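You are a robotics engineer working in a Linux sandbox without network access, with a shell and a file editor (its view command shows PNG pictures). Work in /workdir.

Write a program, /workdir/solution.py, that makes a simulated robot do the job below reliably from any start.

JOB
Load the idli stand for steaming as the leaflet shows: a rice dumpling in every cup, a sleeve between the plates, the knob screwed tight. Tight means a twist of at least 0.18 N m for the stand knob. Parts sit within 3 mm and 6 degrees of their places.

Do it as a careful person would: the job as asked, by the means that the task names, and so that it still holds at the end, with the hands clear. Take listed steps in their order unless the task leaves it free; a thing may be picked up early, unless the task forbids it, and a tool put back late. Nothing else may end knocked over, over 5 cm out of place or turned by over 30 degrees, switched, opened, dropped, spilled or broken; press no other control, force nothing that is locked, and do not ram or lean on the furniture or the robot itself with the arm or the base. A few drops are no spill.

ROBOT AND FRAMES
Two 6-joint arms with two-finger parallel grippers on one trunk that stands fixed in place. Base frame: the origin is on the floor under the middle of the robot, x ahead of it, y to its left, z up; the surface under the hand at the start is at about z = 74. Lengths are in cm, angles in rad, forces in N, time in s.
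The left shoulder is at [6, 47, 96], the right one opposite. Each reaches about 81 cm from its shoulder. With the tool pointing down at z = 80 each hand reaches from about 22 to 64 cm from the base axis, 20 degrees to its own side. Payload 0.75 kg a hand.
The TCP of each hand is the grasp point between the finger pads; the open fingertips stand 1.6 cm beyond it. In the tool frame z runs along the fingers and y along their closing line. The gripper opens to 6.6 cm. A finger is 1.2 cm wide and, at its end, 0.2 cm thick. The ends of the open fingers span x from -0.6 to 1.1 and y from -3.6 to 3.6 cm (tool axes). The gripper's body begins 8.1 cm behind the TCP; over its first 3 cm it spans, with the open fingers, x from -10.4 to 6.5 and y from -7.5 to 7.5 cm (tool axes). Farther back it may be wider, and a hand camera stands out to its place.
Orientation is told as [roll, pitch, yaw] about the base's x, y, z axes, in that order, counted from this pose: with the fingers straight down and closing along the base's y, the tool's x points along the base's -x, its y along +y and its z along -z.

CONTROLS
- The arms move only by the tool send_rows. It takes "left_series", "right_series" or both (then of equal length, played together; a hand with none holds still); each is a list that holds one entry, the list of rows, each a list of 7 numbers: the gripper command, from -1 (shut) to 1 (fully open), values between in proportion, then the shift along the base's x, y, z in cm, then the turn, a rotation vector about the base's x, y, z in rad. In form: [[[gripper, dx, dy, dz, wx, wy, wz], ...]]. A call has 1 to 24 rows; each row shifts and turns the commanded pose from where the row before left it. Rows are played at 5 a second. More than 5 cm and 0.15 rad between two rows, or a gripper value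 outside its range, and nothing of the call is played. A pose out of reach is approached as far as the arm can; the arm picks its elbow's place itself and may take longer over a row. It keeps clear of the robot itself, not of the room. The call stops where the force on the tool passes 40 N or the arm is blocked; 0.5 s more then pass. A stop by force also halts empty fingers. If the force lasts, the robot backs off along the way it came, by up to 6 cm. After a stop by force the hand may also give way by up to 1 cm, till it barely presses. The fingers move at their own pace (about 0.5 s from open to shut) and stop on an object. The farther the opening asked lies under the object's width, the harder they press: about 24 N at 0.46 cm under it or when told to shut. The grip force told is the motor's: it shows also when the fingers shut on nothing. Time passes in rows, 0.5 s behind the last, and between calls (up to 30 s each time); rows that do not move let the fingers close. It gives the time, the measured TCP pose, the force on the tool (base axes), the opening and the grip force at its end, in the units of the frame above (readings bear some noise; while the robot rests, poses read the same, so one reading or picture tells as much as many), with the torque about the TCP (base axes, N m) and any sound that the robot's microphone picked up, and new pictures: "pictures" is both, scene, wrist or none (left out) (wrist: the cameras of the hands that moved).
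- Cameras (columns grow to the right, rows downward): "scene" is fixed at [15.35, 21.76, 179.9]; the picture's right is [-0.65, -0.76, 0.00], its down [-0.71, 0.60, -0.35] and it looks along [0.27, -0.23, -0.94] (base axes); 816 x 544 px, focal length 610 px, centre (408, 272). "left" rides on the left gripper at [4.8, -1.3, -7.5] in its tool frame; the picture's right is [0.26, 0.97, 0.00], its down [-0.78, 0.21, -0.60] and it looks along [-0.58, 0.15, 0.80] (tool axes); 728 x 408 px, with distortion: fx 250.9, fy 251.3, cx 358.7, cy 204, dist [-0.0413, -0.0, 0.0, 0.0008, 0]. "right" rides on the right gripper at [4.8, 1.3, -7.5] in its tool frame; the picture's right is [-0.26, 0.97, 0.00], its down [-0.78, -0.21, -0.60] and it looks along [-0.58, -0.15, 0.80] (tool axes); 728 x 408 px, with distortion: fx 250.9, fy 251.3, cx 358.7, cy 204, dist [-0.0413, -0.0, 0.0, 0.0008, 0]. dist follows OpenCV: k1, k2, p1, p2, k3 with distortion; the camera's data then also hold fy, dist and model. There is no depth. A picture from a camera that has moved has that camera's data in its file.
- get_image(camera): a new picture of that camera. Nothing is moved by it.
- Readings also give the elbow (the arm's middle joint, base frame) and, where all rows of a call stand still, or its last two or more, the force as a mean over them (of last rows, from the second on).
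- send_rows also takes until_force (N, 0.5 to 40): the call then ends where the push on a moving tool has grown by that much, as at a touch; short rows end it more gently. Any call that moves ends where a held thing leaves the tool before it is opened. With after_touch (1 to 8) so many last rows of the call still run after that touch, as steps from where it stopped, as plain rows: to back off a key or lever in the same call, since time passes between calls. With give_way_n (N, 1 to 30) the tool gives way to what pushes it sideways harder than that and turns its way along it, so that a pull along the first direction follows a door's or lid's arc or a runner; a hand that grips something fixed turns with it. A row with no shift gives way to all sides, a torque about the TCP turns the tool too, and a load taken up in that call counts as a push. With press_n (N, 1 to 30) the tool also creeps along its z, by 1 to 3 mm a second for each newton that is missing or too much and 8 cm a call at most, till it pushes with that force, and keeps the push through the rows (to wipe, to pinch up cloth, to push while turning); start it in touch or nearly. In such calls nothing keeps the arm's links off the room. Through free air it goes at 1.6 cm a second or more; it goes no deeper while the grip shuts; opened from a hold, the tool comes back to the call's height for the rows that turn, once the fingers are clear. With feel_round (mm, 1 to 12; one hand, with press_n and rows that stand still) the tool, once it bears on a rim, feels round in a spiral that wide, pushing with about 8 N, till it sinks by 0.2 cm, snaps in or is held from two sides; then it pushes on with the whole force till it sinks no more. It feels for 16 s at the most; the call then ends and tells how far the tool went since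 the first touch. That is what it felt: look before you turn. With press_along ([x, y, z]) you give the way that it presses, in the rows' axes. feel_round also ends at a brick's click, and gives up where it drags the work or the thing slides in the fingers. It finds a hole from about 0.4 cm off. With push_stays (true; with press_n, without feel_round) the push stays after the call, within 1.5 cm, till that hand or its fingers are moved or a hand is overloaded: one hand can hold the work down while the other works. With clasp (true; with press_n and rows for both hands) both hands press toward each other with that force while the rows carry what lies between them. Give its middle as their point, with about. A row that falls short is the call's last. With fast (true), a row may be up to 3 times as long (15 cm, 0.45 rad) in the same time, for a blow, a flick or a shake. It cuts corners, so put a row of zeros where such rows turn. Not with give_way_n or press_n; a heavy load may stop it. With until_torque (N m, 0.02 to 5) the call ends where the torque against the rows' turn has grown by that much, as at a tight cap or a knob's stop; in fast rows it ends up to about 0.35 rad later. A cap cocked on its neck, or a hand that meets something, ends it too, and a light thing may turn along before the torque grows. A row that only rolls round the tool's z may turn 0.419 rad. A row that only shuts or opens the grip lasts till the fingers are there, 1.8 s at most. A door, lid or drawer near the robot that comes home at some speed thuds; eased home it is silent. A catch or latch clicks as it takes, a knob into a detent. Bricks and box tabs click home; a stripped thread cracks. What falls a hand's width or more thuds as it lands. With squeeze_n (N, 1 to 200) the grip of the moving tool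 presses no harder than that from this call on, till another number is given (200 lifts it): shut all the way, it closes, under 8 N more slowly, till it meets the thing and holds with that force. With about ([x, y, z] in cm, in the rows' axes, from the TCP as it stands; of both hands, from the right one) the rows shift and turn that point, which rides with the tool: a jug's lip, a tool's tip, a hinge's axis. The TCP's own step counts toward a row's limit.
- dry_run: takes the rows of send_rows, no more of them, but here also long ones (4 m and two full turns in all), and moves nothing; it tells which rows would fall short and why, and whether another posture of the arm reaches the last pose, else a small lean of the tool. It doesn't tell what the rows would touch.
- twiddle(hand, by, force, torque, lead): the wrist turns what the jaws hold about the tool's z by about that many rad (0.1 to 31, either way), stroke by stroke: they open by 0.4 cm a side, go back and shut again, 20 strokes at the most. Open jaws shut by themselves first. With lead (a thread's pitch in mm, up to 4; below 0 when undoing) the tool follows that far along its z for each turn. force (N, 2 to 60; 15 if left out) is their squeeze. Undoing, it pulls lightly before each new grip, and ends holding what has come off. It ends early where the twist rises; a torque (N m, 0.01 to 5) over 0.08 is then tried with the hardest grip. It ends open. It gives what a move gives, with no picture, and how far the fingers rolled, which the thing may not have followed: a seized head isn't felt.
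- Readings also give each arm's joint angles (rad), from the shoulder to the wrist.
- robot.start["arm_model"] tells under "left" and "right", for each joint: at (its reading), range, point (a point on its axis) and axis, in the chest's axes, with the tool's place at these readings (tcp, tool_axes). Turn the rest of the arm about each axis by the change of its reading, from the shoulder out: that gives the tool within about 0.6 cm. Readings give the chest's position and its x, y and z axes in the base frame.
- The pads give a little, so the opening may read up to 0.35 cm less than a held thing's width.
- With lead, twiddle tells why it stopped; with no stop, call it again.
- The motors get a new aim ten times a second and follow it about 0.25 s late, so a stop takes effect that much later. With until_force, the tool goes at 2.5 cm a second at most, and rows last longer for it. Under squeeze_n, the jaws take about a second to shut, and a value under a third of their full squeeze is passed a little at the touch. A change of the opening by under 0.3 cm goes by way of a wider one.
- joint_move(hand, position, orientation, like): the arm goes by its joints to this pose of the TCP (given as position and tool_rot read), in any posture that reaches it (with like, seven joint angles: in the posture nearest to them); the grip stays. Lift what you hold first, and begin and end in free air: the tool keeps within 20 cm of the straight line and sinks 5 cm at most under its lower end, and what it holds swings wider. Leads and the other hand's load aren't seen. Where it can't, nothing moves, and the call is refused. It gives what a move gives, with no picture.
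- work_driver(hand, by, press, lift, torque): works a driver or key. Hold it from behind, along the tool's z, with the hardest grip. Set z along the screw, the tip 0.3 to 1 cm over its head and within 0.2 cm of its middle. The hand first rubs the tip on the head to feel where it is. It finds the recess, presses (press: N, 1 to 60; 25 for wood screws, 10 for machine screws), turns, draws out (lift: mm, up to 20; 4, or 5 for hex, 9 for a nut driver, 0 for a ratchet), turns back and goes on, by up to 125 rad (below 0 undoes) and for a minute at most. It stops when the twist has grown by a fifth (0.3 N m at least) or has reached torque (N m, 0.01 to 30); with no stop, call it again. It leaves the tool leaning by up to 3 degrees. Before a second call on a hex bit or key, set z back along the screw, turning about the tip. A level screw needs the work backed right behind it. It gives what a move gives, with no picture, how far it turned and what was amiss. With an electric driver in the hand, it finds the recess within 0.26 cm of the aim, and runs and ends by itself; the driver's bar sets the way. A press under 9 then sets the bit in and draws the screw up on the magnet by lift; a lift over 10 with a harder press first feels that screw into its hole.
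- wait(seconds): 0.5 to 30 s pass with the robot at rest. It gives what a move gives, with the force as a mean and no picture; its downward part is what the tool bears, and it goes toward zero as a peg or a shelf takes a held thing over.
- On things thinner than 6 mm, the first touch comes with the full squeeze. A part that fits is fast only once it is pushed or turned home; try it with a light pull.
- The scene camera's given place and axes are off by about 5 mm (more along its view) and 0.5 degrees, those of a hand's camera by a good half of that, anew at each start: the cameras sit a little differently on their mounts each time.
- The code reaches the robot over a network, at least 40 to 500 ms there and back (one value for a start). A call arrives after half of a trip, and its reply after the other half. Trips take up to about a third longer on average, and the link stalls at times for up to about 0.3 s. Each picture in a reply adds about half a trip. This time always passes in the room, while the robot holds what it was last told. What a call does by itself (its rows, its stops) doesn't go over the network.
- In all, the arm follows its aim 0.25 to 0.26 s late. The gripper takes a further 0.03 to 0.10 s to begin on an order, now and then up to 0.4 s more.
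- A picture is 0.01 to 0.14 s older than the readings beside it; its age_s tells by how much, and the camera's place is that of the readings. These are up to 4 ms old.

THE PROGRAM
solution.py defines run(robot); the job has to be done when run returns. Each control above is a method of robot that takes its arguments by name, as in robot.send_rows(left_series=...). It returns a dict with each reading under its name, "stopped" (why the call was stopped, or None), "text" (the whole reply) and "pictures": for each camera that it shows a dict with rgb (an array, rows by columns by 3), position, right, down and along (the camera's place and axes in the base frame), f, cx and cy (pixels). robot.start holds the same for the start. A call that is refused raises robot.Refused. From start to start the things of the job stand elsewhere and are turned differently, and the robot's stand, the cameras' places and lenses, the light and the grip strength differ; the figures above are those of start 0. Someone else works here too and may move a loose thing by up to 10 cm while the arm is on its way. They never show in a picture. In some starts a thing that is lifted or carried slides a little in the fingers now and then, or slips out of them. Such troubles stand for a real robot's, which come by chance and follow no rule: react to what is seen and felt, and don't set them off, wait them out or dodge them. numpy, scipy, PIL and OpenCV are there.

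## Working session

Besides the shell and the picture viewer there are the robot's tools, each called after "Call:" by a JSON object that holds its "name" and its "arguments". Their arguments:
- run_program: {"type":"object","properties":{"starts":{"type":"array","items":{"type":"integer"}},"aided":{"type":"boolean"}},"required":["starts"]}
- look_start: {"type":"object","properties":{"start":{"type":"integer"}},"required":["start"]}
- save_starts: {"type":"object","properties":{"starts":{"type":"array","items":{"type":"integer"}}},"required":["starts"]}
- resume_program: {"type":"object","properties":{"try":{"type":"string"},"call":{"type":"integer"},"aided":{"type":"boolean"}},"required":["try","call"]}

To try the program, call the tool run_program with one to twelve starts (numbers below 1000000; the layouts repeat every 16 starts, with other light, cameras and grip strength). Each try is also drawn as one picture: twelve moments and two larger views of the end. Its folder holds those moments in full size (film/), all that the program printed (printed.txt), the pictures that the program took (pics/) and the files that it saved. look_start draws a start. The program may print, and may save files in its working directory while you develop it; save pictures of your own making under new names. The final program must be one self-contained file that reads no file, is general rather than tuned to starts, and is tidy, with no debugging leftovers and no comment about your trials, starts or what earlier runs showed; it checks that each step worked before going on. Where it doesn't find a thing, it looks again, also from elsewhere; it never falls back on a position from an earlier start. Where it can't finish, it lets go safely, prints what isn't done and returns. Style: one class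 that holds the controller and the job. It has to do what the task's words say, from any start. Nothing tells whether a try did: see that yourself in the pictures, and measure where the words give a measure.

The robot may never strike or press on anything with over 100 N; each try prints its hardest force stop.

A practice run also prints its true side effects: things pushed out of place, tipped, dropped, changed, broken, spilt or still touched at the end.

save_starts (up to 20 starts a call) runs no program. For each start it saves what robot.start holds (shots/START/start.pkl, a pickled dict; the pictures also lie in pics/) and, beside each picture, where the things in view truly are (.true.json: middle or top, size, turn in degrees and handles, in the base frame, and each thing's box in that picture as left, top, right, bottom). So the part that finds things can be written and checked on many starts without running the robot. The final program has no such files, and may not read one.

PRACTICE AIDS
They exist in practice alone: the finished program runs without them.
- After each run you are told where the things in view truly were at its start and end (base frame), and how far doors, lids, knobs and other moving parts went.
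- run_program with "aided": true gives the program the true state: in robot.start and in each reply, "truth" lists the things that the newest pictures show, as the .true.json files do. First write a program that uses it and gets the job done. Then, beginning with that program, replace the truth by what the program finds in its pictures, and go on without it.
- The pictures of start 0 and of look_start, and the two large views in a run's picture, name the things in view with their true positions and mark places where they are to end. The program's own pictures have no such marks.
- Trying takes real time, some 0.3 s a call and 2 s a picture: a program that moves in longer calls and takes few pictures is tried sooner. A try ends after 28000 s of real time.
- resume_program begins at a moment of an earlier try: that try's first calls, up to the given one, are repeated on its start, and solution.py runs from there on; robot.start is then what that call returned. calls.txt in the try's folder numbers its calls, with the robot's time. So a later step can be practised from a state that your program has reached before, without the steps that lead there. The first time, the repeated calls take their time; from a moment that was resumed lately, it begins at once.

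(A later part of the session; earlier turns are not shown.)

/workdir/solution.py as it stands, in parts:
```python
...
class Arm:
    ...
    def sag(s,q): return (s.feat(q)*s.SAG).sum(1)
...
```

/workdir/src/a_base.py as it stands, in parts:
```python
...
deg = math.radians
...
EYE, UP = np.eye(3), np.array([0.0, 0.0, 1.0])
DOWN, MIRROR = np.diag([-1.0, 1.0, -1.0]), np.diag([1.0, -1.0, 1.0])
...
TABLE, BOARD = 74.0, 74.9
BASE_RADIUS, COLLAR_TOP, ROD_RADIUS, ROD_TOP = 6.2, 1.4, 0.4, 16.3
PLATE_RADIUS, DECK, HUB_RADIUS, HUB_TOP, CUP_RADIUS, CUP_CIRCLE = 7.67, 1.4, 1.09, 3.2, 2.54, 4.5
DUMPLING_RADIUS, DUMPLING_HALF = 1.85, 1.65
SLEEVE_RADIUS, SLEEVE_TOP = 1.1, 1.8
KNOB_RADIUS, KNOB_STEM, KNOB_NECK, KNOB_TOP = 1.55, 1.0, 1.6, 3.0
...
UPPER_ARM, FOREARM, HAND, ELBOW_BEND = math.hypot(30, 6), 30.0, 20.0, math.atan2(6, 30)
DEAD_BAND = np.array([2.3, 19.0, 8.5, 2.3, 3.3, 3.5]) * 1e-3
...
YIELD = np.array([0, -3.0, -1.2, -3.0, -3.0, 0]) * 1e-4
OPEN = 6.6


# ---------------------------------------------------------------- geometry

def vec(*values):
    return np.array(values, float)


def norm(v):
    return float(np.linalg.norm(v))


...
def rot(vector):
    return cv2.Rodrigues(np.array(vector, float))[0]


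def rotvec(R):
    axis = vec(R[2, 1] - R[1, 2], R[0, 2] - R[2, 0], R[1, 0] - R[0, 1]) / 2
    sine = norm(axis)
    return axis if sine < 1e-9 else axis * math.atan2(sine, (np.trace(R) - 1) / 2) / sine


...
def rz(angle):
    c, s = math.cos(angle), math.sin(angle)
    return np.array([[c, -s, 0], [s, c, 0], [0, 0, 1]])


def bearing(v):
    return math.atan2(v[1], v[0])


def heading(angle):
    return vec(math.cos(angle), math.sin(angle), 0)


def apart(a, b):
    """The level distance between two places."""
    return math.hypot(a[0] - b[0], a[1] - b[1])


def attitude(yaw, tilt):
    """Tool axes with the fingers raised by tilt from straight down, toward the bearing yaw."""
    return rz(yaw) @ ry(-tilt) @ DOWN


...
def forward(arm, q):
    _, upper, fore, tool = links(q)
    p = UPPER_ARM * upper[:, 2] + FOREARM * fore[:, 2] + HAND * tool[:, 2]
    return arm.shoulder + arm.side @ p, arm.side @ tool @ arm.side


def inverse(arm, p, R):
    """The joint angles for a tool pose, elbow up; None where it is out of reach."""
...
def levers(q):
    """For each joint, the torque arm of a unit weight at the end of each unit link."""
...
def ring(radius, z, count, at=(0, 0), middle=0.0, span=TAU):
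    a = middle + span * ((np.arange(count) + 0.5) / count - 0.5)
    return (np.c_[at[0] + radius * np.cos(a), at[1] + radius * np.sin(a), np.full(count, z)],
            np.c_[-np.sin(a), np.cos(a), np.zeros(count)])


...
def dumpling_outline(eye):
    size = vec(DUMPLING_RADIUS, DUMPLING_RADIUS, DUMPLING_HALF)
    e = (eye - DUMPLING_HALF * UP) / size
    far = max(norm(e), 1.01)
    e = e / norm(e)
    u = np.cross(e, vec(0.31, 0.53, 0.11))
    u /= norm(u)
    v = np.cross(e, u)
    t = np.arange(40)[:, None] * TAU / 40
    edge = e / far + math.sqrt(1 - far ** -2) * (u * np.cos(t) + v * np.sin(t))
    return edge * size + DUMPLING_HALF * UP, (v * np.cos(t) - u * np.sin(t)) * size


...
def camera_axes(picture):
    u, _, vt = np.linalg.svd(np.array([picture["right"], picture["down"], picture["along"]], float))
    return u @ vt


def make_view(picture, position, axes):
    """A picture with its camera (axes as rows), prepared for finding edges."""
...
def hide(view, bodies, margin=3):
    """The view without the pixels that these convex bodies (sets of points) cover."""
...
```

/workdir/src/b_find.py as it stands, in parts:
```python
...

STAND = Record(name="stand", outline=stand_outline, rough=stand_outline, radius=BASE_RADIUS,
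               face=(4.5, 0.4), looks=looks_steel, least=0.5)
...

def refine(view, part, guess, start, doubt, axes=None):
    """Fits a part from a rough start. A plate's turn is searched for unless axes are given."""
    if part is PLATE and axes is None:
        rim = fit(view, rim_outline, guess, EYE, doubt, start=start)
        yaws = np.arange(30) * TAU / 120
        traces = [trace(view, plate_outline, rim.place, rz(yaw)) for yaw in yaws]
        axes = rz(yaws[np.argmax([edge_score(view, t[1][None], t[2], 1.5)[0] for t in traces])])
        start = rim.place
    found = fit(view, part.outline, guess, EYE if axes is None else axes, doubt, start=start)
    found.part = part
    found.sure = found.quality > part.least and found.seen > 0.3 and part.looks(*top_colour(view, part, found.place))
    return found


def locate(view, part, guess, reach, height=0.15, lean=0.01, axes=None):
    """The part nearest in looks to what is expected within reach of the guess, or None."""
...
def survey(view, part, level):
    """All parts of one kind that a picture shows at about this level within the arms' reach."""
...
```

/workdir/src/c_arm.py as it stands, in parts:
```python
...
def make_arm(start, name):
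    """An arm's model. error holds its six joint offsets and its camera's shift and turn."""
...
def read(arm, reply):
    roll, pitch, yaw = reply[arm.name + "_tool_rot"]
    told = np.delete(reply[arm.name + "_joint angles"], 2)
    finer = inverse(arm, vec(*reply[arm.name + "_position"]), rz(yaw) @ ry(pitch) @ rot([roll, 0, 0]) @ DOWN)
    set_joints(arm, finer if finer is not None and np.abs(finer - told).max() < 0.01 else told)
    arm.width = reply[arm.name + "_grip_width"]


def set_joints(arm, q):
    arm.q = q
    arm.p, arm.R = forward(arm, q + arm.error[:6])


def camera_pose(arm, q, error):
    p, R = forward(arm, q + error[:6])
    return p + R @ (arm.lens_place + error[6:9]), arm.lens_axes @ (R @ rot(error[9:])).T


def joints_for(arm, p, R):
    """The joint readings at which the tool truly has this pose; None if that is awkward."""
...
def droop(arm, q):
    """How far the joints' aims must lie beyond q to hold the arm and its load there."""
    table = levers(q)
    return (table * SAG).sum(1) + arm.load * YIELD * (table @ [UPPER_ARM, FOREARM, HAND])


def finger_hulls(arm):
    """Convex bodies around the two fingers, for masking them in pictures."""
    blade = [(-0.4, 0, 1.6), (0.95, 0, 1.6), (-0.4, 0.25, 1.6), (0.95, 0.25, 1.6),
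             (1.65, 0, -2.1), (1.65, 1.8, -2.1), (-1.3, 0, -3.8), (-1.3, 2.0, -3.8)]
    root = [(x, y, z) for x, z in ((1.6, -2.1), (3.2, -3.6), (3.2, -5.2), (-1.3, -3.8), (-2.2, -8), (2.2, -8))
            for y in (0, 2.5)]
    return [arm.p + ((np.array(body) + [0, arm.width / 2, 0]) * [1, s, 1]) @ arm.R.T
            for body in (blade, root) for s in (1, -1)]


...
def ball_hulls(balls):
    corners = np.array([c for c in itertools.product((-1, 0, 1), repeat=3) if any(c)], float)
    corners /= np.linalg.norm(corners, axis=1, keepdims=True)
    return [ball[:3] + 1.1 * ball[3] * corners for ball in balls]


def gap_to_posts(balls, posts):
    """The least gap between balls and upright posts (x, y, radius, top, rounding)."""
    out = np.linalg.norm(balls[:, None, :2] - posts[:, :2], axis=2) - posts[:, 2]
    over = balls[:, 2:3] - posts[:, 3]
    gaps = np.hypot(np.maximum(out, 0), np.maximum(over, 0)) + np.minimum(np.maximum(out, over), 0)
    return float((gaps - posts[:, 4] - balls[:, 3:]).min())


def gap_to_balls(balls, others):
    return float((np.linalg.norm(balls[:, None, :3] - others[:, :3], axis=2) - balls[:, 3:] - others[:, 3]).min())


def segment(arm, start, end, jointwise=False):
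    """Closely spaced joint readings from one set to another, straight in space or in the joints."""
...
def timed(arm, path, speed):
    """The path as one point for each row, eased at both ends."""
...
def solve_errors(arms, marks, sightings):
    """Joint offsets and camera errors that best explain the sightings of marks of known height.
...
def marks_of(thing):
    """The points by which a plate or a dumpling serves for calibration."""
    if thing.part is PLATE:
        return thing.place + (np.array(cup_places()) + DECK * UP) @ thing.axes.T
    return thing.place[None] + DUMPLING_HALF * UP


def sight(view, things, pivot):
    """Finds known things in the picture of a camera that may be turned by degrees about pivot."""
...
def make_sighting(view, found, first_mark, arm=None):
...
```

View /workdir/dev/a.png

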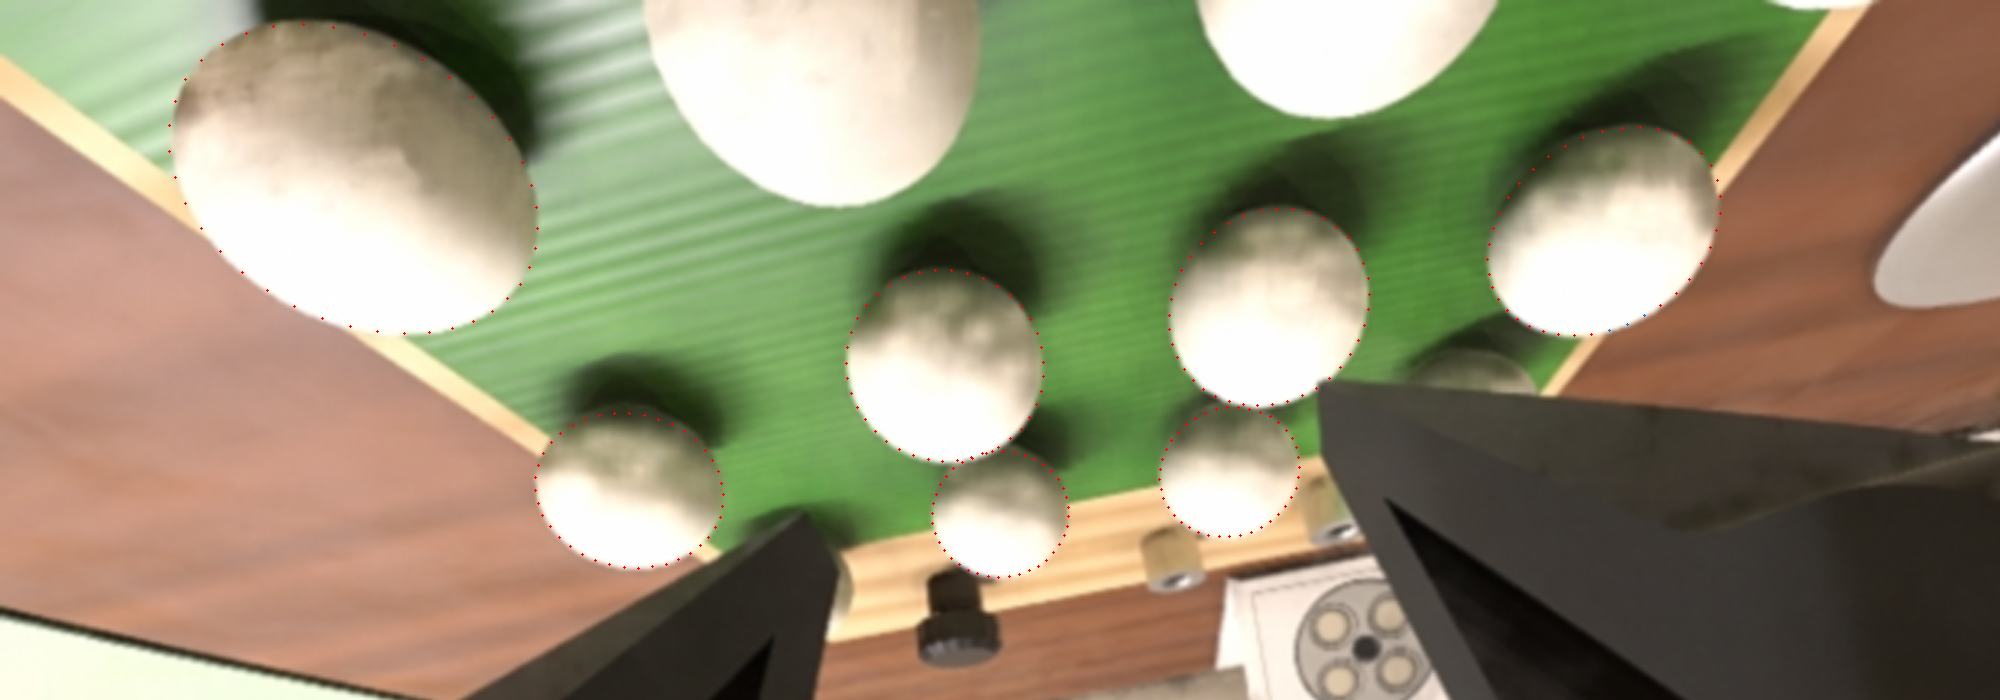

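```bash
cd /workdir && python3 - <<'E'
s=open('src/a_base.py').read()
s=s.replace("DUMPLING_RADIUS, DUMPLING_HALF = 1.85, 1.65","DUMPLING_RADIUS, DUMPLING_HALF, DUMPLING_MIDDLE = 1.88, 1.79, 1.58")
s=s.replace("e = (eye - DUMPLING_HALF * UP) / size","e = (eye - DUMPLING_MIDDLE * UP) / size").replace("edge * size + DUMPLING_HALF * UP","edge * size + DUMPLING_MIDDLE * UP")
s=s.replace("7.67, 1.4, 1.09, 3.2, 2.54, 4.5","7.66, 1.41, 1.09, 3.2, 2.53, 4.5")
s=s.replace("OPEN = 6.6\n","OPEN = 6.6\n\n# The stand is loaded where both arms reach it well.\nSITE = np.array([30.0, 0.0, TABLE])\n")
open('src/a_base.py','w').write(s)
s=open('src/c_arm.py').read()
s=s.replace("thing.place[None] + DUMPLING_HALF * UP","thing.place[None] + DUMPLING_MIDDLE * UP")
s=s.replace("((1.6, -2.1), (3.2, -3.6), (3.2, -5.2), (-1.3, -3.8), (-2.2, -8), (2.2, -8))","((1.6, -2.1), (2.55, -3.5), (2.6, -5.0), (-1.3, -3.8), (-2.0, -8), (2.0, -8))")
open('src/c_arm.py','w').write(s)
s=open('src/b_find.py').read()
a=s.index('STAND = Record'); b=s.index('def refine')
s=s[:a]+'''def rim_balls(radius, z, size):
    return np.c_[ring(radius - size, z, 16)[0], np.full(16, size)]


# face: a ring on the upper side; least: the fit's quality that counts; balls and posts: the shape
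# for keeping clear; grasp: the height at which it is held; weight in N.
STAND = Record(name="stand", outline=stand_outline, rough=stand_outline, radius=BASE_RADIUS, face=(4.5, 0.4),
               looks=looks_steel, least=0.5, balls=rim_balls(BASE_RADIUS, 0.5, 0.5),
               posts=[(BASE_RADIUS, 0.6, 0), (ROD_RADIUS, ROD_TOP, 0)], grasp=12.5, weight=4.5)
PLATE = Record(name="plate", outline=plate_outline, rough=rim_outline, radius=PLATE_RADIUS, face=(7.3, DECK),
               looks=looks_steel, least=0.45, balls=rim_balls(PLATE_RADIUS, 1.0, 1.0),
               posts=[(PLATE_RADIUS, DECK, 0), (HUB_RADIUS, HUB_TOP, 0)], grasp=2.75, weight=1.0)
DUMPLING = Record(name="dumpling", outline=dumpling_outline, rough=dumpling_outline, radius=DUMPLING_RADIUS,
                  face=(0.7, 2.2), looks=looks_white, least=0.55, balls=np.array([[0, 0, 1.7, 1.8]]),
                  posts=[(0, DUMPLING_MIDDLE, 1.85)], grasp=DUMPLING_MIDDLE, weight=0.25)
SLEEVE = Record(name="sleeve", outline=sleeve_outline, rough=sleeve_outline, radius=SLEEVE_RADIUS,
                face=(0.85, SLEEVE_TOP), looks=looks_steel, least=0.5, balls=np.array([[0, 0, 1.1, 1.1]]),
                posts=[(SLEEVE_RADIUS, SLEEVE_TOP, 0)], grasp=1.25, weight=0.3)
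KNOB = Record(name="knob", outline=knob_outline, rough=knob_outline, radius=KNOB_RADIUS, face=(0.8, KNOB_TOP),
              looks=looks_black, least=0.4, balls=np.array([[0, 0, 1.5, 1.5]]),
              posts=[(KNOB_RADIUS, KNOB_TOP, 0)], grasp=2.3, weight=0.2)


'''+s[b:]
open('src/b_find.py','w').write(s)
E
cat > src/d_ctl.py <<'E'


class IdliLoader:
    """The controller of both arms, and the job."""

    def __init__(self, robot):
        self.robot = robot
        self.arms = make_arm(robot.start, "left"), make_arm(robot.start, "right")
        self.scene_error = np.zeros(6)
        self.loose = []  # the parts that lie about, as last seen
        self.stand = None
        self.stack = []  # the parts on the stand, in their order

    # ------------------------------------------------------------ moving

    def call(self, control, **arguments):
        reply = getattr(self.robot, control)(**arguments)
        for arm in self.arms:
            read(arm, reply)
        return reply

    def other(self, arm):
        return self.arms[arm is self.arms[0]]

    def send(self, arm, steps, **options):
        """Plays steps (a shift and a turn each); gives the last reply."""
        rows = [[2 * arm.opening / OPEN - 1, *map(float, step)] for step in steps]
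        for first in range(0, len(rows), 24):
            reply = self.call("send_rows", **{arm.name + "_series": [rows[first:first + 24]]}, **options)
            if reply["stopped"]:
                break
        return reply

    def play(self, arm, path, speed, learn=True, relax=False):
        """Follows a path of joint readings, aiming past friction and sag. True unless it was stopped."""
        before, previous, aims = arm.q, arm.q, []
        for q in timed(arm, path, speed):
            arm.sliding = np.where(np.abs(q - previous) > 4e-4, np.sign(q - previous), arm.sliding)
            aims.append(q + droop(arm, q) + arm.bias + DEAD_BAND * arm.sliding)
            previous = q
        if relax:
            aims += [aims[-1]] * 2 + [aims[-1] - DEAD_BAND * arm.sliding]
        steps, (p0, R0) = [], forward(arm, arm.command)
        for aim in aims:
            p1, R1 = forward(arm, aim)
            step = np.r_[p1 - p0, rotvec(R1 @ R0.T)]
            count = int(max(norm(step[:3]) / 4.9, norm(step[3:]) / 0.148)) + 1
            steps += [step / count] * count
            p0, R0 = p1, R1
        reply = self.send(arm, steps)
        if reply["stopped"] or "out of reach" in reply["text"]:
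            arm.command, arm.sliding = arm.q, np.zeros(6)
            return False
        arm.command = aims[-1]
        if learn:
            far = np.abs(previous - before).max() > 0.1
            arm.bias = arm.bias + (0.9 if far else 0.6) * np.abs(arm.sliding) * (previous - arm.q)
        if relax:
            arm.sliding = np.zeros(6)
        return True

    def jump(self, arm, q):
        """Goes to joint readings by the robot's own way, which also makes the arm's aim known."""
        aim = q + droop(arm, q)
        p, R = forward(arm, aim)
        M = R @ DOWN
        self.call("joint_move", hand=arm.name, position=p.tolist(), like=np.insert(aim, 2, 0).tolist(),
                  orientation=[math.atan2(M[2, 1], M[2, 2]), -math.asin(M[2, 0]), bearing(M[:, 0])])
        arm.command, arm.sliding, arm.bias = aim, np.zeros(6), np.zeros(6)

    def move(self, arm, p, R, speed=8.0, within=None, **options):
        """Goes straight to a pose nearby and, with within, corrects till it is that near."""
        goal = joints_for(arm, p, R)
        if goal is None:
            raise RuntimeError("a pose is out of reach")
        for _ in range(4):
            path = segment(arm, arm.q, goal) or segment(arm, arm.q, goal, jointwise=True)
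            if not self.play(arm, path, speed, **options):
                raise RuntimeError(f"the {arm.name} arm was stopped")
            if within is None or norm(arm.p - p) < within:
                break

    def posts(self, but=None):
        things = [t for t in self.loose + self.stack + [self.stand] if t is not None and t is not but]
        return np.array([(0, 0, 200, TABLE, 0)] + [(*t.place[:2], radius, t.place[2] + top, rounding)
                                                   for t in things for radius, top, rounding in t.part.posts])

    def gaps(self, arm, path, but=None):
        """For each set of joint readings, how far the arm stays from the parts and the other arm."""
        posts, others = self.posts(but), arm_balls(self.other(arm), self.other(arm).q)
        return np.array([min(gap_to_posts(b, posts), gap_to_balls(b, others) - 1.5)
                         for b in (arm_balls(arm, q) for q in path)])

    def route(self, arm, goal):
        """The lowest clear way to joint readings: straight, or up, across and down."""
        ends = [forward(arm, q + arm.error[:6]) for q in (arm.q, goal)]
        wanted = self.gaps(arm, [arm.q, goal])
        best, least = None, -0.5
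        for height in [None, *np.arange(max(ends[0][0][2], ends[1][0][2]), 108, 2.5)]:
            corners = [arm.q, goal]
            if height is not None:
                corners[1:1] = [self.above(arm, p, R, height) for p, R in ends]
            if any(q is None for q in corners):
                continue
            path = []
            for start, end in zip(corners, corners[1:]):
                straight = segment(arm, start, end) if arm.held or np.abs(end - start).max() < 0.6 else None
                if straight is None and arm.held and arm.held.part is not DUMPLING:
                    break
                path += straight or segment(arm, start, end, jointwise=True)
            else:
                places = np.array([forward(arm, q + arm.error[:6])[0] for q in path])
                needed = np.min([gap - 0.2 + 0.25 * np.linalg.norm(places - p, axis=1)
                                 for gap, (p, _) in zip(wanted, ends)], axis=0).clip(max=2.0)
                spare = (self.gaps(arm, path) - needed).min()
                if spare >= 0:
                    return path
                if spare > least:
                    best, least = path, spare
        return best

    def above(self, arm, p, R, height):
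        """Joint readings for a pose raised to a height, drawn in as far as the reach demands."""
        inward = heading(bearing(arm.shoulder - p))
        options = (joints_for(arm, vec(p[0], p[1], height) + d * inward, R) for d in range(0, 9))
        return next((q for q in options if q is not None), None)

    def travel(self, arm, p, R, **options):
        goal = joints_for(arm, p, R)
        path = None if goal is None else self.route(arm, goal)
        if path is None:
            raise RuntimeError(f"the {arm.name} arm finds no clear way")
        if not self.play(arm, path, 13.0 if arm.held else 19.0, **options):
            raise RuntimeError(f"the {arm.name} arm was stopped")

    def rest_pose(self, arm):
        yaw = -arm.sign * deg(55)
        return arm.shoulder + 27 * heading(yaw) + 5 * UP, attitude(yaw, 0)

    def park(self, arm):
        if norm(arm.p - self.rest_pose(arm)[0]) > 3:
            self.travel(arm, *self.rest_pose(arm))

    def grip(self, arm, opening, **options):
        arm.opening = opening
        self.send(arm, [np.zeros(6)], **options)

    # ------------------------------------------------------------ looking

    def look(self, arm):
        """A picture of the hand's camera, with the fingers and the other hand masked."""
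        picture = self.robot.get_image(camera=arm.name)["pictures"][arm.name]
        R = camera_axes(picture).T @ arm.lens_axes
        q = inverse(arm, picture["position"] - R @ arm.lens_place, R)
        if q is not None and np.abs(q - arm.q).max() < 0.05:
            set_joints(arm, q)
        view, other = make_view(picture, *camera_pose(arm, arm.q, arm.error)), self.other(arm)
        return hide(view, finger_hulls(arm) + finger_hulls(other) + ball_hulls(arm_balls(other, other.q)[20:39]))

    def overview(self):
        picture = self.robot.get_image(camera="scene")["pictures"]["scene"]
        view = make_view(picture, picture["position"] + self.scene_error[:3],
                         camera_axes(picture) @ rot(self.scene_error[3:]).T)
        return hide(view, [hull for arm in self.arms for hull in ball_hulls(arm_balls(arm, arm.q))])

    def vantage(self, arm, target, turn, tilt, distance):
        """A pose whose tool axis points at the target, turned away from the arm's own bearing."""
        R = attitude(bearing(target - arm.shoulder) + turn, tilt)
        return target - distance * R[:, 2], R

    def calibrate(self):
        """Finds each arm's joint offsets and each camera's error from the plates and dumplings."""
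        view = self.overview()
        found = [f for f in survey(view, PLATE, BOARD) + survey(view, DUMPLING, BOARD) if f.quality > 0.62]
        things = [Record(part=f.part, place=vec(*f.place[:2], BOARD), axes=rz(bearing(f.axes[:, 0]))) for f in found]
        first = np.cumsum([0] + [len(marks_of(t)) for t in things])
        marks = np.vstack([marks_of(t) for t in things])
        sightings = [make_sighting(view, dict(enumerate(found)), first)]
        self.loose = things
        self.stand = max(survey(view, STAND, TABLE), key=lambda f: f.quality, default=None)
        for arm in self.arms:
            target = np.mean([t.place for t in things if apart(t.place, arm.shoulder) < 60], axis=0)
            for turn, tilt, distance in ((0, 5, 18), (-45, 38, 15), (-65, 8, 16), (65, 8, 16), (45, 38, 15)):
                self.travel(arm, *self.vantage(arm, target + 2 * UP, deg(turn), deg(tilt), distance))
                view = self.look(arm)
                seen = sight(view, things, arm.p)
                if seen:
                    sightings.append(make_sighting(view, seen, first, arm))
                    errors, self.scene_error, places = solve_errors(self.arms, marks, sightings)
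                    for each, error in zip(self.arms, errors):
                        each.error = error
                        set_joints(each, each.q)
                    for t, a, b in zip(things, first, first[1:]):
                        t.place[:2] = places[a:b, :2].mean(0)
            self.park(arm)
E
cat > dev/dbg.py <<'E'


import pickle, traceback, time
np.set_printoptions(precision=2,suppress=True,linewidth=200)
class Spy:
    def __init__(s,robot,n=0): s.r=robot; s.start=robot.start; s.Refused=robot.Refused; s.log=[('start',None,robot.start)]; s.truth=robot.start.get('truth'); s.n=n; s.t=0
    def __getattr__(s,name):
        def f(**k):
            o=getattr(s.r,name)(**k); s.n+=1; s.log.append((name,k,o)); s.t=o.get('time',s.t)
            if 'truth' in o: s.truth=o['truth']
            extra=[l for l in o['text'].split('\n') if not l.startswith(('time','left_','right_','chest','taken','left joints allow','right joints allow','truth'))]
            if o.get('stopped') or extra: print('  #%d %s'%(s.n,name),o.get('stopped'),extra)
            return o
        return f
def tr(job,name): return [(t['centre'],t['yaw'],t['tilt']) for t in job.robot.truth or [] if name in t['name']]
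E
cat > dev/e5.py <<'E'
def run(robot):
    r=Spy(robot); x=IdliLoader(r); L,R=x.arms; rec=[]; views=[]
    try:
        for a in x.arms: x.jump(a,joints_for(a,*x.rest_pose(a)))
        x.calibrate()
        for a in x.arms: print(np.degrees(a.error[:6]),a.error[6:9],np.degrees(a.error[9:]))
        x.stand=max(survey(x.overview(),STAND,TABLE),key=lambda f:f.quality); print(x.stand.place,tr(x,'stand'))
        c=x.stand.place.copy(); c[2]=TABLE; x.stand.place=c
        sl=np.array([t['centre'] for t in robot.start['truth'] if 'sleeve' in t['name']]); k=sl[np.argmin(sl[:,1])]+[0,-4,0]
        for turn,tilt,d in ((-40,35,8),(0,28,9),(40,35,8),(30,42,5)):
            try:
                x.travel(R,*x.vantage(R,k,deg(turn),deg(tilt),d+2)); views.append(('knob',x.look(R)))
            except RuntimeError as e: print(e)
        x.park(R)
        for a in x.arms:
            x.travel(a,a.shoulder*[0,1,0]*.45+[42,0,97],attitude(0,deg(20)))
            for w in (6.6,4.5,2.4,1.0,6.6):
                x.grip(a,w); rec.append(('fing',a.name,a.width,a.lens_place,a.lens_axes,a.error.copy(),r.get_image(camera=a.name)['pictures'][a.name]))
            x.park(a)
        for turn,tilt,d in ((-40,40,20),(40,40,20),(-30,48,14)):
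            x.travel(L,*x.vantage(L,c+5*UP,deg(turn),deg(tilt),d)); views.append(('stand',x.look(L)))
        A=attitude(bearing(c-L.shoulder)-deg(30),deg(48)); u=heading(bearing(A[:,2]))
        f=locate(views[-1][1],STAND,c,1.5); print(f.place,f.quality,tr(x,'stand')); g=f.place+12.5*UP-A@vec(.25,0,.4)
        x.travel(L,g-6*u,A); x.move(L,g,A,within=.15); views.append(('rod',x.look(L))); x.grip(L,0); print(L.width,tr(x,'stand'))
        q0=L.q.copy(); z0=L.p[2]; b0=L.bias.copy()
        for i in range(14):
            L.load=.5*(i+1); ok=x.play(L,segment(L,L.q,joints_for(L,g+2.5*UP,A)),5,learn=False); o=x.call('wait',seconds=.5)
            print(i,ok,L.load,L.p-g,(L.command-L.q-DEAD_BAND*L.sliding-b0)*1000,o['left_ft_force'],tr(x,'stand'))
            if L.p[2]>z0+2.2 or not ok: break
        for p in (g+3*UP,vec(31,c[1],g[2]+3),vec(30,0,g[2]+3)):
            A=attitude(bearing(p-L.shoulder)-deg(30),deg(48))
            for j in range(2):
                x.move(L,p,A,speed=9); ld=L.load; L.load=0; d=droop(L,L.q); L.load=ld
                print(L.p-p,(L.command-L.q-DEAD_BAND*L.sliding-d)*1000,levers(L.q)@[UPPER_ARM,FOREARM,HAND],tr(x,'stand'))
        x.move(L,vec(30,0,g[2]),A,speed=2,learn=False); print(L.p,tr(x,'stand'))
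        L.load=0; L.bias=b0; x.move(L,vec(30,0,g[2]),A,speed=2,learn=False); print(L.p,tr(x,'stand'))
        x.grip(L,OPEN); print(L.p,tr(x,'stand')); p=L.p-8*heading(bearing(A[:,2])); x.move(L,p,A); print(L.p-p,tr(x,'stand'))
    except Exception: traceback.print_exc()
    for n,v in views: v.tensors={}
    pickle.dump((rec,views),open('rec.pkl','wb'))
E
cat src/[a-y]_*.py dev/dbg.py dev/e5.py > solution.py && python3 -c "import solution"
```

```text
(no output)
```

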